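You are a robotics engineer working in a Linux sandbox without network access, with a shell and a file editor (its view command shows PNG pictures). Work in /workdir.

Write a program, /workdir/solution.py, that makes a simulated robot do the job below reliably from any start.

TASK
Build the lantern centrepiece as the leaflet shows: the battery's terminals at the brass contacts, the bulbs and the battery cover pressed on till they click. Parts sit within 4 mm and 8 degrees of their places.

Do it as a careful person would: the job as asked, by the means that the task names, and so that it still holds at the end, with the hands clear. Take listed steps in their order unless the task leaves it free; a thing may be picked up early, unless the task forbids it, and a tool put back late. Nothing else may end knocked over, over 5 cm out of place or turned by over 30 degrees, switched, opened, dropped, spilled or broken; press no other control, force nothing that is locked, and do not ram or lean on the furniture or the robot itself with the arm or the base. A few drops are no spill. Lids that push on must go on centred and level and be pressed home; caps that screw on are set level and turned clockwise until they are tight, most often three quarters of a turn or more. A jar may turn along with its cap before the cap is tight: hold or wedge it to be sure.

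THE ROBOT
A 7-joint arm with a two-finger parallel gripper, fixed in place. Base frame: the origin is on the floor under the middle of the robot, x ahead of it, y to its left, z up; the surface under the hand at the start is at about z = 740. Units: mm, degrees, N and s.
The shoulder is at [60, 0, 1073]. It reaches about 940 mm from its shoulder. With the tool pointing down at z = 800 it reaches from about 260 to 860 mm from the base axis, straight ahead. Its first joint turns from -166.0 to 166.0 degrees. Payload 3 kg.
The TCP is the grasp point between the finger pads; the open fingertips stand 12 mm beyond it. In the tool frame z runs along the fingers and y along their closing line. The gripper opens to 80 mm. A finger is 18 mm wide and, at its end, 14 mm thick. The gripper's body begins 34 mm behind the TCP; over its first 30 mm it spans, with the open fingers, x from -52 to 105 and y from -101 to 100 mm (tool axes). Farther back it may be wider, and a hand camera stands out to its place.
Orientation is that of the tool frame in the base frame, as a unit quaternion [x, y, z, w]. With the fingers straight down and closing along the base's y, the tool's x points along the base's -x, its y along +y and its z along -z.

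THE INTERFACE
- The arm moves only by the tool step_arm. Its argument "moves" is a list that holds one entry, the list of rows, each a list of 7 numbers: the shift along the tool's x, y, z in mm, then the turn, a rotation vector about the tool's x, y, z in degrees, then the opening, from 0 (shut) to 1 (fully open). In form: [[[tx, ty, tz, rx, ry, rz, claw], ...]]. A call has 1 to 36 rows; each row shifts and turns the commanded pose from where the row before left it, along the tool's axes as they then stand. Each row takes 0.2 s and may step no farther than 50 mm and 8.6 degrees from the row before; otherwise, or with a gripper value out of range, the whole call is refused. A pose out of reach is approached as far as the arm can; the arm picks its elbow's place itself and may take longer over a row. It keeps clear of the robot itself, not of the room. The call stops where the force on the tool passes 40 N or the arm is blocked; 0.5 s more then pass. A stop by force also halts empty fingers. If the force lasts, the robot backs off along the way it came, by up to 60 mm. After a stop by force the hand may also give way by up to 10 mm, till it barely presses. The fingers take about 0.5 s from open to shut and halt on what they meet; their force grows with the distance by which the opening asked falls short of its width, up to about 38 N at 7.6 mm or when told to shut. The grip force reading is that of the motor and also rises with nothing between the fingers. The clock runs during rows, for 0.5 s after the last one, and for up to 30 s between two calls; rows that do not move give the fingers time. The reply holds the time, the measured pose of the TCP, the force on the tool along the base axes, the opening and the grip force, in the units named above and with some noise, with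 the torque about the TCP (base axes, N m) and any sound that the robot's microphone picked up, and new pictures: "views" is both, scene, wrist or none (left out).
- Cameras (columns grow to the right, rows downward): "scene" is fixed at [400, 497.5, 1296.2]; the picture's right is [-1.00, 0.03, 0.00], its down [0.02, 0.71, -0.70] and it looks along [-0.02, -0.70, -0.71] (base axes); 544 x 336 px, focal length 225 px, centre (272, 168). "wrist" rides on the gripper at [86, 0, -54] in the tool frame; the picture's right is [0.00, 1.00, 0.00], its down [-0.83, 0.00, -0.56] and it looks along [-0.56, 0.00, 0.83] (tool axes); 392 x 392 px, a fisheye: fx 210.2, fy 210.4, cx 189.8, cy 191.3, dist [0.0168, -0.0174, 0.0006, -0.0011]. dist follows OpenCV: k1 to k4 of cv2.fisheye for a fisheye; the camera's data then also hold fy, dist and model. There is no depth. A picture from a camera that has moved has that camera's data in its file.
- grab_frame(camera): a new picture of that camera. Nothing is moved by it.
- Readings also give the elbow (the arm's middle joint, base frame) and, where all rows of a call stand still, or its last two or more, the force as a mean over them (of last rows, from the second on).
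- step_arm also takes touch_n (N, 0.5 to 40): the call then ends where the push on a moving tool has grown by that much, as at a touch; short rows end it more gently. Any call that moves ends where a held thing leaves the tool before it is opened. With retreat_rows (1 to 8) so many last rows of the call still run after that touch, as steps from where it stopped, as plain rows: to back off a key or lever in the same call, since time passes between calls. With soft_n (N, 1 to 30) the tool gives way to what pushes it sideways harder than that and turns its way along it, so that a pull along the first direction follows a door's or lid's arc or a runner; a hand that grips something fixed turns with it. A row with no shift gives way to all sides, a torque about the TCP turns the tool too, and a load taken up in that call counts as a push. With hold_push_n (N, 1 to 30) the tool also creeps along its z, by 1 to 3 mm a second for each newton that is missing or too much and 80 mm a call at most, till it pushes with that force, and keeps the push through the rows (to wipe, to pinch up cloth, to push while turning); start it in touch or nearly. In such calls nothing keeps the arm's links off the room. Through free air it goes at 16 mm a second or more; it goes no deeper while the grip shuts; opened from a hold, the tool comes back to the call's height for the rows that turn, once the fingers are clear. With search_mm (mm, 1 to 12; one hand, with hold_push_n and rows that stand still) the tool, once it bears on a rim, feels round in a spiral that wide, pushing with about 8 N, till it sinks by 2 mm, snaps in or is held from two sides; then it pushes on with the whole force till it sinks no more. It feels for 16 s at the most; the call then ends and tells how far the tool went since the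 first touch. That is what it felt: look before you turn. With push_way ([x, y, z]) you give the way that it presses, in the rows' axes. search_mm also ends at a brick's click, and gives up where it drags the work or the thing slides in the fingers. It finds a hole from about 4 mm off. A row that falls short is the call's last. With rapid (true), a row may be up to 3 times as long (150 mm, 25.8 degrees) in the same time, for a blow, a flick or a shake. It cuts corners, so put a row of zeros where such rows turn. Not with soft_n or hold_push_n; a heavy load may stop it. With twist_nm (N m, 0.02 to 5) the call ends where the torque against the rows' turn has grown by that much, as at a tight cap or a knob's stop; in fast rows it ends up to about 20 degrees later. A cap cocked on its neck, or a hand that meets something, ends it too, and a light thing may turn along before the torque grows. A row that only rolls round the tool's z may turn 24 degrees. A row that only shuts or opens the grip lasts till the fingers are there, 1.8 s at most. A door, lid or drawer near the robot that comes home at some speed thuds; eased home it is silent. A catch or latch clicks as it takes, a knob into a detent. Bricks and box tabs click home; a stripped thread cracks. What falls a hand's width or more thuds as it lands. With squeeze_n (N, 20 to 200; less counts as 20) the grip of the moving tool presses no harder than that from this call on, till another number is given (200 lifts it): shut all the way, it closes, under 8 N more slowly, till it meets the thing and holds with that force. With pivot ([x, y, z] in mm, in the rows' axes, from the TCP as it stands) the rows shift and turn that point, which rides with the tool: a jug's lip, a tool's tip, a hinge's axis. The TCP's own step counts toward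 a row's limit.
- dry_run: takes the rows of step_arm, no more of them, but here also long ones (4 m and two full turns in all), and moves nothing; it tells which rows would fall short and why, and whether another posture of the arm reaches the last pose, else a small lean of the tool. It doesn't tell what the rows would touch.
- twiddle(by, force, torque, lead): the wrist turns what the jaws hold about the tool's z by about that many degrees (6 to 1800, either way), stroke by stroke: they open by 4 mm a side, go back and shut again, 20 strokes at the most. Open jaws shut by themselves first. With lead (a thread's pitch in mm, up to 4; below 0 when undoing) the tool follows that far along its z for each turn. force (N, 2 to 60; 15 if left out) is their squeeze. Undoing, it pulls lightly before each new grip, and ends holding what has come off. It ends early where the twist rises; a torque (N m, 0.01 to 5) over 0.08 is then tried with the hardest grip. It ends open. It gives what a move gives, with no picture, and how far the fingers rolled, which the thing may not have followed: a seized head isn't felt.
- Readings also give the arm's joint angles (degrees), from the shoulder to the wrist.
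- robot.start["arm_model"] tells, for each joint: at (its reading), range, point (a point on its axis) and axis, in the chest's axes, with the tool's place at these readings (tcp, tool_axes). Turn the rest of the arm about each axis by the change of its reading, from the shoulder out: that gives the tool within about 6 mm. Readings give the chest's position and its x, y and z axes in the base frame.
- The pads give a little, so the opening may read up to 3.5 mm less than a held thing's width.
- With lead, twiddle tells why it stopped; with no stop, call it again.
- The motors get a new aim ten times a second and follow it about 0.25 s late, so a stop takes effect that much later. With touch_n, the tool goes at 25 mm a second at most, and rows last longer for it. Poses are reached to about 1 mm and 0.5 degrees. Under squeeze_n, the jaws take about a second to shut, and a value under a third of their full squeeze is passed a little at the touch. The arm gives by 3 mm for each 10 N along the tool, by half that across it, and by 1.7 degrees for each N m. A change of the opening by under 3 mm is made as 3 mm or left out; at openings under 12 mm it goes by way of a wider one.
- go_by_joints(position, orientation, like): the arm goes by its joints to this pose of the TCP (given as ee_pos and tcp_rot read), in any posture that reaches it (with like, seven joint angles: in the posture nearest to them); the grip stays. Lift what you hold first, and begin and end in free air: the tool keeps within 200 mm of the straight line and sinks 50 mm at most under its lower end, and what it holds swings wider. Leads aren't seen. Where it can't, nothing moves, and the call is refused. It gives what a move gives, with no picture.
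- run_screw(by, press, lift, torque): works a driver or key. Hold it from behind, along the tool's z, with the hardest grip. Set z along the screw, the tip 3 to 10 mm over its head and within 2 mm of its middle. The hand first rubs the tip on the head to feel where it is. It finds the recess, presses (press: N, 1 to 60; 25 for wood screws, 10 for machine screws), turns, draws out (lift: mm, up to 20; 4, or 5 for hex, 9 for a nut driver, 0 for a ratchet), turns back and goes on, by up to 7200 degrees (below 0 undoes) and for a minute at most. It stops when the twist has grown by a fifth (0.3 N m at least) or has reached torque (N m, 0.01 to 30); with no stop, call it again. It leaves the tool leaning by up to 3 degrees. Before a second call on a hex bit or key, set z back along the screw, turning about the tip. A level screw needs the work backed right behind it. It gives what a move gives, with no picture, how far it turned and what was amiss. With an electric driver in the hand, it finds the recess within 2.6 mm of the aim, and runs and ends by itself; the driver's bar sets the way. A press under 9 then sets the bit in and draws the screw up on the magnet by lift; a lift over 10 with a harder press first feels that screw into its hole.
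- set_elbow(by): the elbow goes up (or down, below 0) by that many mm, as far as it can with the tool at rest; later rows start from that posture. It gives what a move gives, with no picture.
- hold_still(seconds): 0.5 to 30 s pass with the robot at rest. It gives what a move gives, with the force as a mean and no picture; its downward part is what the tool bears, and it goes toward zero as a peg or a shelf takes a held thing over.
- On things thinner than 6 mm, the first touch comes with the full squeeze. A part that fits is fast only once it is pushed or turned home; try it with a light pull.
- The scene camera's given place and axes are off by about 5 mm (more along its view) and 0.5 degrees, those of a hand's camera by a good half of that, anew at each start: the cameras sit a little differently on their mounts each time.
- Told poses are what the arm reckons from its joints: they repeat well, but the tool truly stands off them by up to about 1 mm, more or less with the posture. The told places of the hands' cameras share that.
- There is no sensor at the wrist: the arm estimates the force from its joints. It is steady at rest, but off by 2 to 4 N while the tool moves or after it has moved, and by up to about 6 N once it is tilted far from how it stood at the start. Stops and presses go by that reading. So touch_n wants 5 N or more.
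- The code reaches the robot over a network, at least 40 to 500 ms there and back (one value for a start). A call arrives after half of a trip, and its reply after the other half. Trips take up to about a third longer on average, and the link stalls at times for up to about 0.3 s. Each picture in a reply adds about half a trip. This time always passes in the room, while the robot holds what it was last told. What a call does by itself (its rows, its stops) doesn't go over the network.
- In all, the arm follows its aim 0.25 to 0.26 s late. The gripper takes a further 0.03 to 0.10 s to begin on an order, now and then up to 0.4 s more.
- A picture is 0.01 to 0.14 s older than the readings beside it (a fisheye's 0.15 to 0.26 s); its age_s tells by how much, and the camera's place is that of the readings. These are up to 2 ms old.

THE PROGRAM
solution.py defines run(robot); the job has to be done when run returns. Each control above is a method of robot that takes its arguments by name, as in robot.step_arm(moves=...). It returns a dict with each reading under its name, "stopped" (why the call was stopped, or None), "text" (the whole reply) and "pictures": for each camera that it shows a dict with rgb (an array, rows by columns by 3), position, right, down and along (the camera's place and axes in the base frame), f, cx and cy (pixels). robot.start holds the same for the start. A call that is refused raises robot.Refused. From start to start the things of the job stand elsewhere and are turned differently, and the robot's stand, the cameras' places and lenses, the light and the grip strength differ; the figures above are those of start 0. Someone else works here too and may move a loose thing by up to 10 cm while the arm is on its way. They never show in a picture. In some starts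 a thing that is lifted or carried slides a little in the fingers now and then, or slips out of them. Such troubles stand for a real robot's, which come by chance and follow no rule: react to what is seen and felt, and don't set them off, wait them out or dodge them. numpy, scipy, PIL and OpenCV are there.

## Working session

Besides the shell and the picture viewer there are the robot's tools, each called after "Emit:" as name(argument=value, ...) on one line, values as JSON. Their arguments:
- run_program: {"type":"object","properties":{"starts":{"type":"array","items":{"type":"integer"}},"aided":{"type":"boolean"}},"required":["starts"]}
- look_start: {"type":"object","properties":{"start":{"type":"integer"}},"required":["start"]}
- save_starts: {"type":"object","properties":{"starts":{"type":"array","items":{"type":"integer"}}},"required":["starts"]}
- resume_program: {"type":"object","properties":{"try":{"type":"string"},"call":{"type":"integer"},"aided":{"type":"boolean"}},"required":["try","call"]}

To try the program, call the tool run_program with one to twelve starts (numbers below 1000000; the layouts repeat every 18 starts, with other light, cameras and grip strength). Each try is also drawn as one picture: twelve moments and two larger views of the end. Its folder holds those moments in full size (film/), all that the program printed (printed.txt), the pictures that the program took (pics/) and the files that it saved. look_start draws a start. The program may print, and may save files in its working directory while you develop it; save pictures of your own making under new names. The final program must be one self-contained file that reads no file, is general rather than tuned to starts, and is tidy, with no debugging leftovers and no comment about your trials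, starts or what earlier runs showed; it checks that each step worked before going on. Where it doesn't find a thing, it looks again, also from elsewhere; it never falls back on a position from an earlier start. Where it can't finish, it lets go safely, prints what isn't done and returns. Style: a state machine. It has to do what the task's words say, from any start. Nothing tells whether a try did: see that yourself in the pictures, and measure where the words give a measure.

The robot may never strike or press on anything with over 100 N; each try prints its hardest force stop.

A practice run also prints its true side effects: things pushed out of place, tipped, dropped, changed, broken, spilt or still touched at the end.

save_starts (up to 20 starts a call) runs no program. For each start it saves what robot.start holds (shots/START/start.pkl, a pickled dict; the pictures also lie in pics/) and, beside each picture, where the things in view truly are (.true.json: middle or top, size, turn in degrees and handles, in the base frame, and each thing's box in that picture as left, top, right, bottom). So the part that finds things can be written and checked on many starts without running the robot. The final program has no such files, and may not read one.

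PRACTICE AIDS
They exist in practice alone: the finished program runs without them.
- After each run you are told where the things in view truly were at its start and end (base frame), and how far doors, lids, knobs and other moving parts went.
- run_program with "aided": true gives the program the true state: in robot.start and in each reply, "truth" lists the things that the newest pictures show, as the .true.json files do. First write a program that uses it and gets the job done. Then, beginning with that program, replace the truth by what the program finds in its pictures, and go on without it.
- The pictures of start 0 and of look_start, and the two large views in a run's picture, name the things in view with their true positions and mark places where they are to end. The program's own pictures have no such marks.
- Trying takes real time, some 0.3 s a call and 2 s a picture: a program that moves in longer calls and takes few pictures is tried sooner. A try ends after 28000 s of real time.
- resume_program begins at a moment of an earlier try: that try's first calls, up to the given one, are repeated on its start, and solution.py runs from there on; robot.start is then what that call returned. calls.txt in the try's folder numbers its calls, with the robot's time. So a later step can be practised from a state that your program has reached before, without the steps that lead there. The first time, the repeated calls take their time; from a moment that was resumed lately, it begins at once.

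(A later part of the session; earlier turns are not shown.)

```bash
cd /workdir && cat src/c_find.py src/d_arm.py
```

```text
# ---------------------------------------------------------------- finding things

TRUSTED = 0.31
# The kinds that a patch of these colours may be.
FAMILIES = [
    (("red",), ("red lantern",)),
    (("yellow",), ("yellow lantern",)),
    (("brass",), tuple(HEAD_TOP)),
    (("navy", "yellow"), ("battery",)),
    (("white",), ("white lantern",)),
    (("white", "cream"), ("bulb",)),
    (("black",), ("cover", "holder")),
    (("wood",), ("foot",)),
]


def grounded(kind, pose):
    """The pose shifted so that the thing's middle is over the origin and its lowest point on z = 0."""
    lowest_z = min(apply(pose, piece.corners)[:, 2].min() for piece in SHAPES[kind])
    return shift(*-apply(pose, MIDDLE[kind])[:2], -lowest_z) @ pose


@lru_cache(maxsize=None)
def resting_poses(kind):
    """The ways in which a kind may rest with its middle over the origin, upright first: (pose, does its turn show)."""
    if kind in HEAD_TOP:
        tipped = [turn(y=90 - np.degrees(np.arctan(8 / (HEAD_TOP[kind] - 12))))]
    elif kind in LANTERNS:
        tipped = [turn(y=90)]
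    else:
        tipped = {"bulb": [turn(y=93)], "cover": [turn(x=180), turn(x=149)],
                  "battery": [turn(x=180), turn(x=90), turn(x=-90), turn(y=-90)]}.get(kind, [])
    return [(shift(*-MIDDLE[kind][:2]), kind in ANGULAR)] + [(grounded(kind, pose), True) for pose in tipped]


def table_colour(views):
    """The colour of the bare table: the commonest grey among the lighter pixels that look down."""
    samples = []
    for view in views:
        grid = np.array(list(product(range(60, 330, 6), range(40, 230, 6))))
        samples.append(view.image[grid[:, 1], grid[:, 0]])
    samples = np.vstack(samples)
    grey = samples[np.ptp(samples, axis=1) < 0.22 * samples.mean(1)]
    light = grey[grey.mean(1) > 0.65 * np.percentile(grey.mean(1), 85)]
    return np.median(light, axis=0)


def filled(mask):
    outlines, _ = cv2.findContours(mask.astype(np.uint8), cv2.RETR_EXTERNAL, cv2.CHAIN_APPROX_SIMPLE)
    return cv2.drawContours(np.zeros(mask.shape, np.uint8), outlines, -1, 1, cv2.FILLED) > 0


def grown(mask, pixels):
    return cv2.dilate(mask.astype(np.uint8), np.ones((2 * pixels + 1,) * 2, np.uint8)) > 0


class Overview:
    """A picture from well above the table, sorted into colours."""

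    def __init__(self, view, white, table):
        self.view, self.table = view, table
        self.back, self.eye = inv(view.camera), view.camera[:3, 3]
        self.size = view.image.shape[:2]
        pixels = np.mgrid[:self.size[0], :self.size[1]][::-1].transpose(1, 2, 0)
        rays = view.rays(pixels[::2, ::2])
        shown = view.shows(1000 * rays.reshape(-1, 3)).reshape(rays.shape[:2])
        shown &= rays @ view.camera[2, :3] < -0.45
        self.shown = ~grown(cv2.resize((~shown).astype(np.uint8), self.size[::-1]), 2)
        if view.held:
            self.shown &= ~grown(self.paint(view.held), 6)
        self.colours = self.sort_colours(cv2.GaussianBlur(view.image, (0, 0), 0.7) / white)

    def sort_colours(self, image):
        r, g, b = (image + 0.05).transpose(2, 0, 1)
        warm, red, light = (r - b) / (r + b), (r - g) / (r + g), image.mean(2)
        plain = self.shown & (abs(warm) < 0.035)
        dither = np.where(np.indices(self.size).sum(0) % 2, 255, 0)
        levels = np.where(plain, np.clip(150 * light, 1, 254), dither).astype(np.uint8)

        def against_table(span):
            window = 2 * int(span * self.view.focal[0] / (self.eye[2] - self.table) / 2) + 1
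            return 150 * light / np.clip(cv2.medianBlur(levels, min(window, 151)), 40, 200)

        near, wide = against_table(55), against_table(130)
        clipped = self.view.image[..., 0] > 248
        return {
            "red": (red > 0.28) & (warm > 0.3),
            "wood": (warm > 0.1) & ((red > 0.3 * warm) | clipped) & (red < 0.33),
            "yellow": (warm > 0.2) & (red < 0.3 * warm + 0.01) & (wide > 0.45),
            "brass": ((warm > 0.16) | clipped & (warm > 0.04)) & (red < 0.4 * warm + 0.02),
            "cream": (warm > 0.045) & (warm < 0.22) & (near > 0.85) & (wide > 0.7),
            "white": (abs(warm) < 0.1) & (wide > 0.8) & ((near > 1.1) | (wide > 1.2) | (warm > 0.025) & (near > 0.9)),
            "navy": filled(~grown(~grown((warm < -0.035) & (wide < 0.95), 2), 2)),
            "black": (wide < 0.62) & (warm > -0.08) & (warm < 0.17),
            "hole": wide < 0.8,
            "light": light > 0.75,
            "table": plain & (light > 0.45) & (near > 0.8) & (near < 1.15),
            "paper": (light > 1.17) | (warm > 0.03) & (light > 0.85),
        }

    def paint(self, thing):
        """For each pixel, the number (from 1) of the thing's piece that it would show."""
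        canvas = np.zeros(self.size, np.uint8)
        pose = self.back @ thing.pose
        eye = inv(pose)[:3, 3]
        for number, piece in enumerate(thing.shape, 1):
            if number > 1 and thing.shape[0].hides(eye, piece.centre[None])[0]:
                continue
            points = apply(pose, piece.points if piece.radius > 60 else piece.corners)
            points = points[points[:, 2] > 0]
            if len(points):
                outline = cv2.convexHull((8 * self.view.pixels(points)).round().astype(np.int32))
                cv2.fillConvexPoly(canvas, outline, number, shift=3)
        return canvas

    def shows_table_at(self, spot):
        column, row = self.view.pixels(apply(self.back, [*spot[:2], self.table])).round().astype(int)
        near = np.s_[max(row - 15, 0):max(row + 15, 0), max(column - 15, 0):max(column + 15, 0)]
        return (self.shown[near] & self.colours["light"][near]).sum() > 400

    def open_to_view(self, things):
        covered = np.zeros(self.size, bool)
        for thing in things:
            covered |= self.paint(thing) > 0
        return self.shown & ~grown(covered, 1)

    def sees(self, thing, others=()):
        """Whether nearly all of the thing is in the picture, near enough and not covered."""
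        corners = apply(thing.pose, np.vstack([piece.corners[::3 if len(piece.corners) > 8 else 1]
                                               for piece in thing.shape]))
        columns, rows = self.view.pixels(apply(self.back, corners)).round().astype(int).T
        inside = self.shown[np.clip(rows, 0, self.size[0] - 1), np.clip(columns, 0, self.size[1] - 1)]
        if inside.mean() < 0.85 or norm(thing.centre - self.eye) > 520:
            return False
        return (inside & ~hidden(self.eye, corners + 2 * UP, others, 0)).mean() > 0.8

    def likeness(self, thing, free):
        """How well the colours inside the thing's outline are its own, and those around it are not."""
        canvas = self.paint(thing)
        inside = np.flatnonzero((canvas > 0) & free)
        around = np.flatnonzero(grown(canvas, 3) & ~grown(canvas, 1) & free)
        if not len(inside) or not len(around):
            return 0.0
        own = [self.colours[piece.colour] for piece in thing.shape]
        right = sum(mask.flat[inside[canvas.flat[inside] == number]].sum() for number, mask in enumerate(own, 1))
        return right / len(inside) * (1 - own[0].flat[around].mean())

    def laid_over(self, thing, free, patch):
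        """The thing shifted on the table till its middle in the picture is that of the patch."""
        for _ in range(2):
            where = np.flatnonzero(self.paint(thing))
            where = where[free.flat[where]]
            if len(where):
                middles = [np.mean(np.unravel_index(p, self.size), axis=1)[::-1] for p in (where, patch)]
                spots = self.view.on_level(middles, thing.centre[2])
                thing.pose = shift(*(spots[1] - spots[0])) @ thing.pose
        return thing

    def explanations(self, patch, kinds, free):
        """Things that would look like this patch of pixels."""
        pixels = np.transpose(np.unravel_index(patch, self.size))[:, ::-1]
        for kind in kinds:
            for pose, turn_shows in resting_poses(kind):
                spot = self.view.on_level(pixels.mean(0), self.table + apply(pose, MIDDLE[kind])[2])
                place = shift(spot[0], spot[1], self.table)
                if not 0.45 < len(patch) / max(np.count_nonzero(self.paint(Thing(kind, place @ pose))), 1) < 1.9:
                    continue
                yaws = [0]
                if turn_shows:
                    outline = self.view.on_level(pixels, spot[2])[:, :2].astype(np.float32)
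                    yaws = cv2.minAreaRect(outline)[2] + np.arange(0, 360, 90 if kind in ("foot", "holder") else 30)
                guesses = [self.laid_over(Thing(kind, place @ turn(z=yaw) @ pose), free, patch) for yaw in yaws]
                rough = [self.likeness(guess, free) for guess in guesses]
                for k in np.argsort(rough)[::-1][:4 if kind == "cover" else 2]:
                    if rough[k] > max(0.25, max(rough) - 0.1):
                        yield guesses[k]

    def leaflet_guesses(self):
        """Leaflets that stand on a long straight border of a big pale patch, facing the robot."""
        mask = ~grown(~grown(self.colours["paper"] & self.shown, 2), 4)
        outlines, _ = cv2.findContours(grown(mask, 2).astype(np.uint8), cv2.RETR_EXTERNAL, cv2.CHAIN_APPROX_NONE)
        for outline in outlines:
            if cv2.contourArea(outline) > 2500:
                spots = self.view.on_level(outline[:, 0], self.table)[:, :2].astype(np.float32)
                corners = cv2.approxPolyDP(cv2.convexHull(spots, clockwise=True), 8, True)[:, 0]
                for left, right in zip(np.roll(corners, -1, axis=0), corners):
                    yaw = heading(right - left)
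                    if 130 < norm(right - left) < 460 and angle(turn(z=yaw)[:2, 1], left + right) < 55:
                        for end, side in ((left, 1), (right, -1)):
                            yield Thing("leaflet", shift(*end, self.table) @ turn(z=yaw) @ shift(x=210 * side))

    def guesses(self, known, wanted):
        """Things of the wanted kinds that may explain what the known ones leave over in this picture."""
        free = self.open_to_view(known)
        for colours, kinds in FAMILIES:
            mask = np.any([self.colours[colour] for colour in colours], axis=0) & free
            mask = filled(~grown(~grown(mask, 1), 1)) & free
            _, labels, stats, _ = cv2.connectedComponentsWithStats(mask.astype(np.uint8))
            for label in 1 + np.flatnonzero(stats[1:, cv2.CC_STAT_AREA] > 25):
                patch = labels == label
                rim = grown(patch, 5) & ~grown(patch, 2) & free
                if rim.any() and self.colours["table"][rim].mean() > 0.4:
                    yield from self.explanations(np.flatnonzero(patch), [k for k in kinds if k in wanted], free)


def alike(a, b):
    """Whether two guesses are the same thing in the same pose."""
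    if a.kind != b.kind or norm(a.centre - b.centre) > 3:
        return False
    along, up = (a.pose[:3, axis] @ b.pose[:3, axis] for axis in (0, 2))
    if a.kind in ANGULAR:
        return min(up, abs(along) if a.kind in ("holder", "cover") else along) > 0.94
    return (abs(up) if a.kind in LANTERNS else up) > 0.94


def overlap(a, b):
    """Whether two things would stand inside each other."""
    def reaches_into(one, other):
        points = apply(inv(other.pose) @ one.pose, [piece.centre for piece in one.shape])
        return any(((points @ piece.planes[:, :3].T + piece.planes[:, 3]).max(1) < 3).any() for piece in other.shape)
    return reaches_into(a, b) or reaches_into(b, a)


def trust(thing, overviews, others):
    """Refines the thing's pose in the pictures that show it, and tells how well two or more bear it out."""
    overviews = [overview for overview in overviews if overview.sees(thing, others)]
    overviews = sorted(overviews, key=lambda overview: norm(overview.eye - thing.centre))[:4]
    if len(overviews) < 2 or np.median([o.likeness(thing, o.shown) for o in overviews]) < 0.12:
        return 0.0
    spread = (12, 12, 8 if thing.kind == "foot" else 1, 0, 0, 30)
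    pose, shares = locate(thing, [o.view for o in overviews], spread, others)
    scores = shares * [o.likeness(Thing(thing.kind, pose), o.shown) for o in overviews]
    thing.pose = slid(thing.pose, pose)
    return np.sort(scores)[-3:].prod() ** (1 / min(len(scores), 3))


def find_things(overviews, known, wanted):
    """As many of the wanted things (a count for each kind) as the pictures show, the surest first."""
    found, wanted = [], Counter(wanted)
    for _ in range(2):
        guesses = []
        for overview in overviews:
            for guess in overview.guesses(known + found, +wanted):
                if not any(alike(guess, other) for other in guesses):
                    guesses.append(guess)
        scores = [trust(guess, overviews, known + found) for guess in guesses]
        for k in np.argsort(scores)[::-1]:
            guess = guesses[k]
            if scores[k] > TRUSTED and wanted[guess.kind] > 0 and not any(overlap(guess, t) for t in known + found):
                found.append(guess)
                wanted[guess.kind] -= 1
        if not +wanted:
            break
    return found


def find_leaflet(overviews):
    """The leaflet whose sheet is pale, with bare table around it, in all the pictures; or None."""
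    def score(leaflet):
        inside = around = 0
        for overview in overviews:
            sheet = overview.paint(leaflet) > 0
            pale = overview.colours["paper"]
            inside += (2 * pale[sheet & overview.shown] - 1.0).sum()
            around += pale[grown(sheet, 10) & ~grown(sheet, 2) & overview.shown].sum()
        return inside - 2 * around

    guesses = [guess for overview in overviews for guess in overview.leaflet_guesses()]
    leaflet = max(guesses, key=score, default=None)
    if leaflet is None or score(leaflet) < 2000:
        return None
    views = [overview.view for overview in overviews if overview.paint(leaflet).any()]
    leaflet.pose, _ = locate(leaflet, views, (35, 35, 1, 0, 0, 10), reaches=(10, 6, 4, 2))
    return leaflet


# ---------------------------------------------------------------- the arm

class Trouble(Exception):
    """A move did not go as planned."""


class Kinematics:
    """The arm's joints and the tool's pose, for many poses at once."""

    def __init__(self, start):
        model = start["arm_model"]
        chest = shift(*start["chest position"])
        chest[:3, :3] = np.transpose(start["chest axes"])
        self.rest = np.array(model["at"])
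        self.low, self.high = np.transpose(model["range"])
        self.points = apply(chest, model["point"])
        self.axes = unit(np.array(model["axis"]) @ chest[:3, :3].T)
        tool = shift(*model["tcp"])
        tool[:3, :3] = Rotation.from_matrix(np.transpose(model["tool_axes"])).as_matrix()
        self.tool = chest @ tool
        self.shoulder = self.points[0]

    def forward(self, joints):
        """The tool's poses, and a point on each joint's axis and that axis."""
        chain, points, axes = np.tile(np.eye(4), (len(joints), 1, 1)), [], []
        for point, axis, change in zip(self.points, self.axes, np.radians(joints - self.rest).T):
            points.append(chain[:, :3, :3] @ point + chain[:, :3, 3])
            axes.append(chain[:, :3, :3] @ axis)
            cross = np.cross(np.eye(3), axis)
            change = change[:, None, None]
            chain[:, :3, :3] = chain[:, :3, :3] @ (
                np.eye(3) + np.sin(change) * cross + (1 - np.cos(change)) * (cross @ cross))
            chain[:, :3, 3] = points[-1] - chain[:, :3, :3] @ point
        return chain @ self.tool, np.stack(points, 1), np.stack(axes, 1)

    def inverse(self, tools, like=None):
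        """Joints for these poses with the elbow up, and which of the poses they reach with room to spare."""
        if like is None:
            bearing = heading((tools[:, :3, 3] - self.shoulder).T)
            joints = np.tile([0, 25, 0, 115, 0, 40, 0.0], (len(tools), 1))
            joints[:, 0] = bearing
            joints[:, 6] = (bearing + 90 - heading(tools[:, :3, 1].T) + 225) % 360 - 225
        else:
            joints = np.broadcast_to(like, (len(tools), 7)).astype(float)
        for round_ in range(40):
            reached, points, axes = self.forward(joints)
            spin = Rotation.from_matrix(tools[:, :3, :3] @ reached[:, :3, :3].transpose(0, 2, 1)).as_rotvec()
            error = np.hstack([(tools - reached)[:, :3, 3] / 300, spin])[..., None]
            slopes = np.dstack([np.cross(axes, reached[:, None, :3, 3] - points) / 300, axes])
            ease = 0.5 * (np.maximum(self.low + 20 - joints, 0) - np.maximum(joints - self.high + 20, 0))
            ease[:, 2] -= 0.15 * joints[:, 2]
            ease = np.radians(ease)[..., None] * (round_ < 30)
            across = slopes.transpose(0, 2, 1)
            step = (ease + slopes @ np.linalg.solve(across @ slopes + 1e-3 * np.eye(6), error - across @ ease))[..., 0]
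            step *= 0.3 / np.maximum(abs(step).max(1, keepdims=True), 0.3)
            joints = np.clip(joints + np.degrees(step), self.low + 6, self.high - 6)
        return joints, (norm(error[..., 0], axis=1) < 0.002) & (joints[:, 3] > 33)

    def around_shoulder(self, bearing, radius, z):
        return shift(*self.shoulder[:2], z) @ turn(z=bearing) @ shift(radius)

    def polar(self, point):
        offset = (point[:2] - self.shoulder[:2])
        return heading(offset), norm(offset)


class Arm:
    """The robot's controls in terms of poses."""

    def __init__(self, robot):
        self.robot = robot
        self.opening, self.clicks = 1.0, 0
        self.read(robot.start)

    def read(self, reply):
        self.pose = shift(*reply["ee_pos"])
        self.pose[:3, :3] = Rotation.from_quat(reply["tcp_rot"]).as_matrix()
        self.joints, self.gap = np.array(reply["joint angles"]), reply["finger_gap"]
        self.force = np.array(reply["wrist_force"])
        self.stopped = reply.get("stopped")
        sounds = [line for line in reply.get("text", "").splitlines() if line.startswith("heard")]
        self.clicks += any("snap" in line or "click" in line for line in sounds)

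    def step(self, rows, **options):
        rows = [[float(value) for value in row] + [self.opening] for row in rows]
        for first in range(0, len(rows), 36):
            self.read(self.robot.step_arm(moves=[rows[first:first + 36]], views="none", **options))
            if self.stopped:
                break

    def slide(self, goal, pace=25, **options):
        """Moves the tool straight to the goal, by `pace` mm a row; tells whether nothing stopped it."""
        way = goal[:3, 3] - self.pose[:3, 3]
        spin = difference(np.eye(4), inv(self.pose) @ goal)[3:]
        count = max(1, int(np.ceil(max(norm(way) / pace, norm(spin) / 6))))
        self.step([[*(way @ (self.pose @ turn(*spin * k / count))[:3, :3] / count), *spin / count]
                   for k in range(count)], **options)
        return not self.stopped

    def sink(self, by):
        """Lowers the commanded pose, however far the tool has given way from it."""
        self.step([[*-by / 2 * self.pose[2, :3], 0, 0, 0]] * 2)

    def swing(self, goal, joints):
        """Goes to the goal by the joints, into this posture; tells whether the robot took the order."""
        try:
            self.read(self.robot.go_by_joints(position=goal[:3, 3].tolist(), like=joints.tolist(),
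                                              orientation=Rotation.from_matrix(goal[:3, :3]).as_quat().tolist()))
        except self.robot.Refused:
            return False
        return True

    def jaws(self, gap, **options):
        self.opening = float(np.clip(gap / 80, 0, 1))
        self.step(np.zeros((2, 6)), **options)

    def picture(self):
        self.read(self.robot.hold_still(seconds=0.5))
        return self.robot.grab_frame(camera="wrist")["pictures"]["wrist"]
```

```bash
cd /workdir && cat src/e_plan.py src/f_map.py
```

```text
# ---------------------------------------------------------------- grips and free space

GATE = 112
TIP_ROOM = 1.8
TIP_CORNERS = np.array(box((-9, 9), (0,), (-6, 12)), float)


def tip_depth(tool, up=UP):
    """How far the fingertips reach below the TCP."""
    return -(TIP_CORNERS @ tool[:3, :3].T @ up).min()


@dataclass
class Grip:
    """The tool's pose in a thing's frame, the width held, and how much it is disliked for taking and for fitting.

    The hand may come down `askew` by some degrees; closing, it turns the thing into the grip.
    With `set_down`, the thing is to be let go on the table with the hand at that tilt.
    A `snug` grip leaves the fingers little play, so the hand goes its last way along them.
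    """
    pose: np.ndarray
    width: float
    cost: float
    fitting_cost: float = 0.0
    askew: float = 0.0
    set_down: float = None
    snug: bool = False

    @property
    def opening(self):
        return self.width + 7 if self.snug else open_gap(self.width)

    def on(self, thing):
        return nudged(thing.pose, np.r_[0, 0, 0, 0, 0, self.askew], thing.centre) @ self.pose


def box_grips(floor, sides):
    """Grips on a flat thing from above, with the fingertips `floor` over its underside."""
    for (yaw, width, cost), half_turn, tilt in product(sides, (0, 180), (0, -10, 10, -20, 20, -30, 30, 40)):
        tool = hand(yaw + half_turn, tilt)
        yield Grip(shift(z=floor + tip_depth(tool)) @ tool, width, cost + abs(tilt) / 5)


def tipping_grips(thing, table):
    """Grips on a battery or cover that is not face up; a hand that starts with its camera low can tip it over."""
    axis = int(abs(thing.pose[2, 0]) > 0.5)
    width, off_centre, raised = (59.5, 18, 78) if thing.kind == "cover" else ((47, 26)[axis], 0, 50)
    for half_turn, tilt in product((90, -90), (-28, -22, 0, 20, 40)):
        yaw = heading(thing.pose[:3, axis]) + half_turn
        to_camera = hand(yaw)[:3, 0]
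        tool = shift(*thing.centre + off_centre * to_camera) @ hand(yaw, tilt)
        tool[2, 3] = max(tool[2, 3], table + TIP_ROOM + tip_depth(tool))
        if tilt < 0 and to_camera @ thing.pose[:3, 2] > -0.3:
            yield Grip(inv(thing.pose) @ tool, width, tilt + 28, np.inf, set_down=raised)
        else:
            yield Grip(inv(thing.pose) @ tool, width, 30 + abs(tilt) / 5, np.inf, set_down=tilt)


def round_grips(thing, table):
    """Grips across the axis of a stem, bulb or lantern, standing or lying."""
    stem, bulb = thing.kind in HEAD_TOP, thing.kind == "bulb"
    width = 27 if stem else 15.5 if bulb else 51

    def at_height(tool):
        return shift(z=HEAD_TOP[thing.kind] - 5 if stem else 1.8 + tip_depth(tool) if bulb else 23.5) @ tool

    def fitting_cost(tilt):
        """A raised camera does not see a stem's shank, and a hand from below cannot fit anything."""
        return np.inf if abs(tilt) > 95 else 10 if stem and tilt > 20 else 0

    if thing.pose[2, 2] > 0.8:
        for yaw, tilt in product(range(0, 360, 15), (0, 12, -12, 22, -22, 32, -32, 42, -42, 47, 52, -52)):
            tool = at_height(hand(yaw, tilt))
            yield Grip(tool, width, abs(tilt) / 6, fitting_cost(tilt))
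            if abs(tilt) > 40 and not bulb:
                yield Grip(tool @ shift(z=-6), width, 8 + abs(tilt) / 6, np.inf)
        return
    upward = heading(thing.pose[2, :3])
    for half_turn, tilt in product((0, 180), (-45, -38, -53, -62, -75, -90, -110, -125, 60, 68, 78, 90, 110, 135)):
        tool = thing.pose @ at_height(hand(upward + half_turn, tilt))
        if tool[2, 2] < -0.4:
            tool[2, 3] = max(tool[2, 3], table + TIP_ROOM + tip_depth(tool))
            cost = abs(tilt + 45) / 6 if tilt < 0 else tilt / 12
            yield Grip(inv(thing.pose) @ tool, width, cost, fitting_cost(tilt))
            for askew in (-25, 25) * bulb:
                yield Grip(inv(thing.pose) @ tool, width, cost + 20, np.inf, askew)
    if bulb:
        for half_turn, tilt in product((90, -90), (0, -15, -28, 15, 30, 45)):
            tool = shift(*thing.centre) @ hand(heading(thing.pose[:3, 2]) + half_turn, tilt)
            tool[2, 3] = table + TIP_ROOM + tip_depth(tool)
            yield Grip(inv(thing.pose) @ tool, 28, 6 + abs(tilt) / 10, np.inf)


def reaching_grips(thing, table):
    """Grips on a far lantern with one finger behind it and one before it, as deep as the table allows."""
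    for aside, side, lean in product(range(-21, 22, 3), (-1, 1), range(30, 38)):
        tool = shift(*thing.centre) @ hand(heading(thing.centre) + aside + 90 * side) @ turn(x=side * lean)
        short = (table + TIP_ROOM - lowest(tool[None], finger_boxes(50, 56))[0]) / -tool[2, 2]
        yield Grip(inv(thing.pose) @ tool @ shift(z=-short), 50, 4 * short - 30, np.inf, snug=True)


def grips(thing, table):
    if thing.kind in LANTERNS and norm(thing.centre[:2]) > 850:
        return [*round_grips(thing, table), *reaching_grips(thing, table)]
    if thing.kind not in ANGULAR:
        return list(round_grips(thing, table))
    if thing.pose[2, 2] < 0.8:
        return list(tipping_grips(thing, table))
    if thing.kind == "battery":
        return list(box_grips(5, [(0, 26, 0), (90, 47, 3)]))
    return list(box_grips(8.3, [(0, 13.5, 0), (90, 31.5, 3)]))


@lru_cache(maxsize=None)
def skin(kind):
    """Points spread over the surface of a kind."""
    spacing = {"leaflet": 14, "foot": 9, "holder": 9}.get(kind, 5)
    points = []
    for piece in SHAPES[kind]:
        for triangle in piece.corners[ConvexHull(piece.corners).simplices]:
            count = int(1.5 * np.ptp(triangle, axis=0).max() / spacing) + 1
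            points += [np.array([i, j, count - i - j]) / count @ triangle
                       for i in range(count + 1) for j in range(count + 1 - i)]
    points = np.array(points)
    points = points[np.argsort(-norm(points - MIDDLE[kind], axis=1))]
    return points[np.unique((points / spacing).round(), axis=0, return_index=True)[1]]


def cloud(things):
    return np.vstack([np.zeros((0, 3))] + [apply(thing.pose, skin(thing.kind)) for thing in things])


# Boxes in the tool's frame, as ranges of x, y and z: body, connector, camera and its stalk.
BODY = np.array([[(-32, 32), (-103, 103), (-100, -34)], [(-54, -30), (-45, 45), (-105, -47)],
                 [(72, 106), (-20, 20), (-80, -47)], [(30, 95), (-20, 20), (-105, -62)]], float)


def finger_boxes(least, most):
    """The room that the fingers take while their gap goes from `most` to `least`."""
    return np.array([[(-9, 9), sorted([side * (least / 2 + inner), side * (most / 2 + outer)]), z]
                     for side in (-1, 1) for inner, outer, z in ((0, 14.5, (-8, 12)), (5, 28, (-34, -7)))], float)


def held_box(held):
    points = apply(held.pose, skin(held.kind))
    return np.stack([points.min(0), points.max(0)], 1)[None]


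def box_clearance(tools, boxes, points):
    """For each pose of the tool, the least distance (up to 60) from its boxes to the points."""
    least = np.full(len(tools), 60.0)
    middles, halves = boxes.mean(2), np.ptp(boxes, axis=2) / 2
    bound = (norm(middles, axis=1) + norm(halves, axis=1)).max() + 60
    for k, tool in enumerate(tools):
        offsets = points - tool[:3, 3]
        local = offsets[np.einsum("ij,ij->i", offsets, offsets) < bound ** 2] @ tool[:3, :3]
        if len(local):
            outside = np.maximum(abs(local[:, None] - middles) - halves, 0)
            least[k] = min(60, np.sqrt(np.einsum("ijk,ijk->ij", outside, outside).min()))
    return least


def lowest(tools, boxes):
    """The height of the boxes' lowest corner for each pose of the tool."""
    corners = np.vstack([box(*ranges) for ranges in boxes])
    return (tools[:, 2, :3] @ corners.T).min(1) + tools[:, 2, 3]


@dataclass
class Stance:
    """A pose of the tool, the arm's joints for it, and how much it is disliked."""
    tool: np.ndarray
    joints: np.ndarray
    cost: float


class Space:
    """Where the arm can be among the things on the table; poses near the `shunned` ones are disliked."""

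    def __init__(self, kinematics, table, things, shunned):
        self.kinematics, self.table, self.things, self.shunned = kinematics, table, things, shunned

    def arm_clearance(self, joints, points):
        """How far the wrist and the forearm stay from the points, the table and the robot's own column."""
        tools, joint_points, _ = self.kinematics.forward(joints)
        elbow, wrist = joint_points[:, 3], joint_points[:, 5]
        balls = np.stack([tools[:, :3, 3] - behind * tools[:, :3, 2] for behind in (124, 166, 207, 248)]
                         + [wrist + share * (elbow - wrist) for share in (0, 0.2, 0.4)], 1)
        radii = np.array([50, 56, 56, 52, 85, 80, 70])
        least = np.minimum(balls[..., 2] - self.table, norm((balls - self.kinematics.shoulder)[..., :2], axis=2) - 65)
        least[:, 5:] = balls[:, 5:, 2] - self.table
        if len(points):
            least = np.minimum(least, KDTree(points).query(balls, distance_upper_bound=160)[0])
        return (least - radii).min(1)

    def stances(self, tools, width, touched, rise=GATE):
        """For each pose, a Stance if the hand can come down to it and work on `touched` there, else None."""
        tools = np.array(tools)
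        joints, good = self.kinematics.inverse(tools)
        good[good] = self.kinematics.inverse(shift(z=rise) @ tools[good], joints[good])[1] if good.any() else []
        room = np.where(good, lowest(tools, BODY) - self.table, -1)
        everything, others = cloud(self.things), cloud([t for t in self.things if t not in touched])
        fingers = finger_boxes(width, open_gap(width))
        if good.any():
            room[good] = np.minimum(room[good], self.arm_clearance(joints[good], everything))
        for z in (0, 25, 55):
            for boxes, points in ((fingers, others), (BODY, everything)):
                good = room > 3
                room[good] = np.minimum(room[good], box_clearance(shift(z=z) @ tools[good], boxes, points))
        to_limit = np.minimum(joints - self.kinematics.low, self.kinematics.high - joints).min(1)
        costs = (np.maximum(18 - room, 0) ** 2 / 12 + np.maximum(62 - joints[:, 3], 0) / 4
                 + np.maximum(25 - to_limit, 0) / 2 + abs(joints[:, 6] + 30) / 150 + abs(joints[:, 4]) / 60
                 + np.maximum(abs(joints[:, 2]) - 15, 0) / 4)
        for tool in self.shunned:
            offsets = inv(tool) @ tools
            costs += 10 * ((norm(offsets[:, :3, 3], axis=1) < 30) & (np.einsum("nii->n", offsets) > 3.75))
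        return [Stance(*entry) if fits else None for fits, *entry in zip(room > 3, tools, joints, costs)]

    def route(self, start, start_joints, goal, gap, held):
        """Two poses over the start and the goal between which the arm swings clear of everything."""
        points = cloud(self.things)
        boxes = np.vstack([BODY, finger_boxes(gap, gap)] + ([held_box(held)] if held else []))
        ends, postures = np.array([start, goal.tool]), np.array([start_joints, goal.joints])
        inward = unit((self.kinematics.shoulder - ends[:, :3, 3]) * [1, 1, 0])
        for level, drawn_in in product(ends[:, 2, 3].min() + np.arange(0, 300, 30), (0, 60, 130)):
            raised = ends.copy()
            raised[:, 2, 3] = np.maximum(raised[:, 2, 3], level)
            far = norm((ends[:, :3, 3] - self.kinematics.shoulder)[:, :2], axis=1) > 640
            raised[:, :3, 3] += drawn_in * inward * far[:, None]
            joints, good = self.kinematics.inverse(raised, postures)
            if not good.all():
                continue
            swing = np.linspace(*joints, 24)
            tools = self.kinematics.forward(swing)[0]
            ramps = np.vstack([np.linspace(end, top, 5)[1:] for end, top in zip(ends, raised)])
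            room = np.minimum(box_clearance(tools, boxes, points), lowest(tools, boxes) - self.table - 25)
            if min(room.min(), self.arm_clearance(swing, points).min()) > 20:
                if not drawn_in or box_clearance(ramps, boxes, points).min() > 8:
                    return raised[0], swing, raised[1]
        raise Trouble("no free way for the arm")


def open_gap(width):
    return min(width + 19, 78)


def best(choices):
    return min(filter(None, choices), key=lambda choice: choice.cost, default=None)


# ---------------------------------------------------------------- the map

@dataclass(eq=False)
class Slot:
    """A place in the centrepiece: `seat` is its pose on the foot, `entry` the depth of the fit."""
    kind: str
    seat: np.ndarray
    entry: float
    stem: "Slot" = None
    needs_click: bool = False
    part: Thing = None
    clicked: bool = False
    tries: int = 0
    presses: int = 0

    @property
    def turns(self):
        return {"battery": [0], "cover": [0, 180]}.get(self.kind, range(0, 360, 15))

    @property
    def round(self):
        return len(self.turns) > 2


def leaflet_slots():
    """The places in the order of the leaflet's steps; within a step the low outer ones come first."""
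    row = [(0, "short stem", "white lantern"), (4, "short stem", "white lantern"),
           (1, "medium stem", "yellow lantern"), (3, "medium stem", "yellow lantern"),
           (2, "long stem", "red lantern")]
    stems = [Slot(kind, shift(*HOLES[hole], SOCKET_FLOOR), 20) for hole, kind, _ in row]
    tops = [stem.seat @ shift(z=HEAD_TOP[stem.kind]) for stem in stems]
    return [Slot("battery", shift(0, POCKET_Y, SOCKET_FLOOR), 20),
            Slot("cover", shift(0, POCKET_Y, 25.3), 3, needs_click=True), *stems,
            *(Slot("bulb", top, PIN, stem, needs_click=True) for stem, top in zip(stems, tops)),
            *(Slot(kind, top, 29, stem) for stem, top, (_, _, kind) in zip(stems, tops, row))]


class Bench:
    """What stands where on the table, what is in the hand, and what has been fitted."""

    def __init__(self):
        self.table, self.white = TABLE, None
        self.foot, self.leaflet, self.loose, self.held = None, None, [], None
        self.slots = leaflet_slots()
        self.ground = np.zeros((0, 2))

    def fitted(self):
        return [slot.part for slot in self.slots if slot.part]

    def things(self, *but):
        everything = [self.foot, self.leaflet, *self.loose, *self.fitted()]
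        return [thing for thing in everything if thing and thing not in but]

    def unaccounted(self):
        """How many of each kind are neither on the table, in the hand nor fitted."""
        expected = Counter([slot.kind for slot in self.slots if not slot.part] + ["holder"])
        return expected - Counter(thing.kind for thing in self.loose + [self.held] if thing)

    def seat(self, slot):
        return self.foot.pose @ slot.seat

    def right_at(self, slot):
        """The things that the fingers come close to when they work at this slot."""
        if slot.stem:
            return [other.part for other in self.slots if slot.stem in (other, other.stem)]
        return [self.foot] + self.fitted()[:2]

    def overview(self, view):
        return Overview(view, self.white, self.table)

    def move_foot(self, pose):
        change = slid(self.foot.pose, pose) @ inv(self.foot.pose)
        for thing in [self.foot, *self.fitted()]:
            thing.pose = change @ thing.pose

    def follow_foot(self, views):
        """Corrects the foot's place by these pictures; tells whether it may still be near there."""
        others = self.things(self.foot)
        views = [view for view in views
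                 if edges_in_sight(self.foot, view, others + [view.held] * bool(view.held)) > 40]
        if not views:
            return True
        riders = [slot.part for slot in self.slots[1:] if slot.part and not slot.stem]
        pose, shares = locate(self.foot, views, (0.5, 0.5, 0.6, 0, 0, 0.15), others, (3, 2, 1.5), riders=riders)
        if shares.mean() < 0.7:
            pushed = locate(self.foot, views, (8, 8, 0.3, 0, 0, 3), others, (12, 8, 5, 3, 2, 1.5), riders=riders)
            if pushed[1].mean() > shares.mean() + 0.12:
                pose, shares = pushed
        if shares.mean() > 0.35:
            self.move_foot(pose)
        return shares.mean() > 0.35

    def found_again(self, thing, overview, enough=0.25):
        """The pose of a loose thing in a close picture, or None if it is not near its old place."""
        found = []
        for x, y in ((0, 0), (6, 0), (-6, 0), (0, 6), (0, -6)):
            guess = Thing(thing.kind, shift(x, y) @ thing.pose)
            pose, shares = locate(guess, [overview.view], (3, 3, 0.7, 0, 0, 8), self.things(thing), (6, 4, 2.5, 1.5))
            found.append((shares[0], pose))
            if shares[0] > 0.65:
                break
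        share, pose = max(found, key=lambda entry: entry[0])
        if share > enough and share * overview.likeness(Thing(thing.kind, pose), overview.shown) > 0.08:
            return pose
        return None

    def take_stock(self, views):
        """Brings the map up to date with these pictures."""
        overviews = [self.overview(view) for view in views]
        if not self.follow_foot([overview.view for overview in overviews if overview.sees(self.foot)][:4]):
            for foot in find_things(overviews, [self.leaflet] * bool(self.leaflet), ["foot"]):
                self.move_foot(foot.pose)
        for thing in list(self.loose):
            others = self.things(thing)
            seen = [overview for overview in overviews if overview.sees(thing, others)]
            if len(seen) > 1 and trust(thing, seen, others) < 0.7 * TRUSTED:
                self.loose.remove(thing)
        if self.unaccounted():
            self.loose += find_things(overviews, self.things(), self.unaccounted())
        ground = np.vstack([self.ground, cloud(self.things())[:, :2]])
        self.ground = ground[ConvexHull(ground).vertices]

    def target(self, slot, views):
        """The slot's seat, measured on its stem if it has one; None if that stem is not there."""
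        if not slot.stem:
            return self.seat(slot)
        stem = slot.stem.part
        pose, shares = locate(stem, views, (0.8, 0.8, 0.5, 0.5, 0.5, 0), self.things(stem), pivot=stem.pose[:3, 3])
        return pose @ shift(z=HEAD_TOP[stem.kind]) if shares.max() > 0.2 else None

    def standing_proud(self, slot, views):
        """How far the slot's part stands over its seat, or None if the pictures do not show it there."""
        seat, others = self.seat(slot), self.things(slot.part)
        found = []
        for z in (0, 4, 8):
            pose, shares = locate(Thing(slot.kind, shift(z=z) @ seat), views, (1, 1, 1.5, 0, 0, 0.5), others)
            found.append((shares.max() - 0.015 * z, pose[2, 3] - seat[2, 3]))
        share, height = max(found)
        return height if share > 0.33 else None


# ---------------------------------------------------------------- planning

DETOUR = 14


@dataclass
class Plan:
    """How to take a part, and whether it is to be put aside rather than fitted."""
    part: Thing
    grip: Grip
    stance: Stance
    cost: float
    aside: bool = False


class Planner:
    """Chooses parts, grips and stances."""

    def __init__(self, kinematics, bench):
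        self.kinematics, self.bench, self.shunned = kinematics, bench, []

    def space(self, *but):
        return Space(self.kinematics, self.bench.table, self.bench.things(*but), self.shunned)

    def placings(self, held, width, poses, touched, but=()):
        """Stances that bring the held thing into each of these poses."""
        return self.space(*but).stances([pose @ inv(held.pose) for pose in poses], width, touched, GATE - 25)

    def release_height(self, tool):
        """How far over this pose the tool must stop to keep its fingertips off the foot."""
        return max(0, self.bench.foot.pose[2, 3] + FOOT_TOP + TIP_ROOM + tip_depth(tool) - tool[2, 3])

    def fitting_stance(self, slot, held, width, but=()):
        """The best way to hold this thing into its slot, or None."""
        seat = self.bench.seat(slot)
        seat = shift(z=self.release_height(seat @ inv(held.pose))) @ seat
        poses = [seat @ turn(z=yaw) for yaw in slot.turns]
        return best(self.placings(held, width, poses, self.bench.right_at(slot), but))

    def pressing_stance(self, slot):
        """The best way to set the closed fingertips on top of the slot's part, or None."""
        under_top = slot.part.pose @ shift(z=extent(slot.part.shape)[1][2] - 5)
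        leans = list(product(range(0, 360, 15), (0, 12, -12, 24, -24)))
        tools = [under_top @ hand(yaw, tilt) @ shift(z=-17) for yaw, tilt in leans]
        stances = self.space().stances(tools, 0, self.bench.right_at(slot) + [slot.part], 60)
        return best(stance and replace(stance, cost=stance.cost + abs(tilt))
                    for stance, (_, tilt) in zip(stances, leans))

    def ways_to_take(self, part, but=(), touched=()):
        plans, options = [], grips(part, self.bench.table)
        for width in {grip.width for grip in options}:
            group = [grip for grip in options if grip.width == width]
            stances = self.space(*but).stances([grip.on(part) for grip in group], width, [part, *touched])
            plans += [Plan(part, grip, stance, grip.cost + stance.cost)
                      for grip, stance in zip(group, stances) if stance]
        return sorted(plans, key=lambda plan: plan.cost)

    def direct_plan(self, slot, plans, but=()):
        """The cheapest of these plans by which their part also goes into the slot."""
        chosen, tried = None, set()
        for plan in plans:
            cost = plan.cost + plan.grip.fitting_cost
            key = tuple((plan.grip.pose[2] if slot.round else plan.grip.pose).round(2).flat)
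            if cost < (chosen.cost if chosen else np.inf) and key not in tried:
                tried.add(key)
                held = Thing(slot.kind, inv(plan.grip.pose))
                stance = self.fitting_stance(slot, held, plan.grip.width, [plan.part, *but])
                chosen = best([chosen, stance and replace(plan, cost=cost + stance.cost)])
        return chosen

    def cheapest(self, slot, parts, but=()):
        """The best plan to fill the slot, straight away or by putting the part aside first."""
        ways = [self.ways_to_take(part, but) for part in parts]
        direct = best(self.direct_plan(slot, plans, but) for plans in ways)
        if direct and (direct.cost < DETOUR or slot.tries > 2):
            return direct
        take = best(sum(ways, []))
        fit = best(self.ways_to_take(Thing(slot.kind, self.bench.seat(slot)), [*parts, *but], self.bench.right_at(slot)))
        return best([direct, take and fit and replace(take, cost=take.cost + DETOUR + fit.cost, aside=True)])

    def plan(self, slot, parts):
        """The next thing to take for this slot: one of the parts, or another that is in their way."""
        plan = self.cheapest(slot, parts)
        if plan and plan.cost < 3 * DETOUR:
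            return plan
        movable = [thing for thing in self.bench.loose if thing.kind != "holder" and thing not in parts]
        ideal = self.cheapest(slot, parts, movable)
        if not ideal:
            return plan

        def distance(thing):
            return min(norm(thing.centre - spot) for spot in (ideal.part.centre, self.bench.seat(slot)[:3, 3]))

        blockers = sorted((thing for thing in movable if distance(thing) < 330), key=distance, reverse=True)
        for thing in list(blockers):
            fewer = [other for other in blockers if other is not thing]
            trial = self.cheapest(slot, [ideal.part], fewer)
            if trial and trial.cost < ideal.cost + DETOUR:
                blockers = fewer
        take = best(sum(map(self.ways_to_take, blockers), []))
        return best([plan, take and replace(take, cost=take.cost + ideal.cost + DETOUR * len(blockers), aside=True)])

    def free_spots(self):
        """Places on the table that are easy to reach, the roomiest first."""
        sides = ConvexHull(self.bench.ground).equations
        spots = np.array([self.kinematics.around_shoulder(bearing, radius, self.bench.table)[:3, 3]
                          for bearing, radius in product(range(-90, 91, 4), range(380, 700, 25))])
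        spots = spots[(spots[:, :2] @ sides[:, :2].T + sides[:, 2]).max(1) < -10]
        room = KDTree(cloud(self.bench.things())[:, :2]).query(spots[:, :2])[0]
        remote = abs(norm((spots - self.kinematics.shoulder)[:, :2], axis=1) - 500)
        return spots[np.argsort(remote / 6 - np.minimum(room, 130))]

    def parking_stance(self, slot, width):
        """The best way to set the held thing down so that it is good to take again, or None."""
        held = self.bench.held
        to_hand = heading(-held.pose[2, :3])
        attitudes = [pose @ turn(z=0 if pose[2, 2] > 0.8 else heading(pose[2, :3]) - to_hand)
                     for pose, _ in resting_poses(held.kind)[:1 if held.kind in ANGULAR else None]]
        choices = []
        for spot, attitude in product(self.free_spots()[:30:3], attitudes[::-1 if held.kind == "bulb" else 1]):
            for stance in self.stances_to_set_down(spot, attitude, width)[:3]:
                plans = self.ways_to_take(Thing(held.kind, stance.tool @ held.pose))
                again = self.direct_plan(slot, plans) if held.kind == slot.kind else best(plans)
                choices.append(replace(stance, cost=stance.cost + (again.cost if again else 100)))
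            if choices and best(choices).cost < 8 + len(choices):
                break
        return best(choices)

    def tipping_stance(self, tilt, width):
        """The best way to set the held thing down with the hand at this tilt, or None."""
        attitude = grounded(self.bench.held.kind, hand(0, tilt) @ self.bench.held.pose)
        return best(sum((self.stances_to_set_down(spot, attitude, width) for spot in self.free_spots()[:15:3]), []))

    def stances_to_set_down(self, spot, attitude, width):
        """Stances that set the held thing on the spot in this attitude, turned any way; the best first."""
        poses = [shift(*spot) @ turn(z=yaw) @ attitude for yaw in range(0, 360, 30)]
        return sorted(filter(None, self.placings(self.bench.held, width, poses, ())), key=lambda stance: stance.cost)
```

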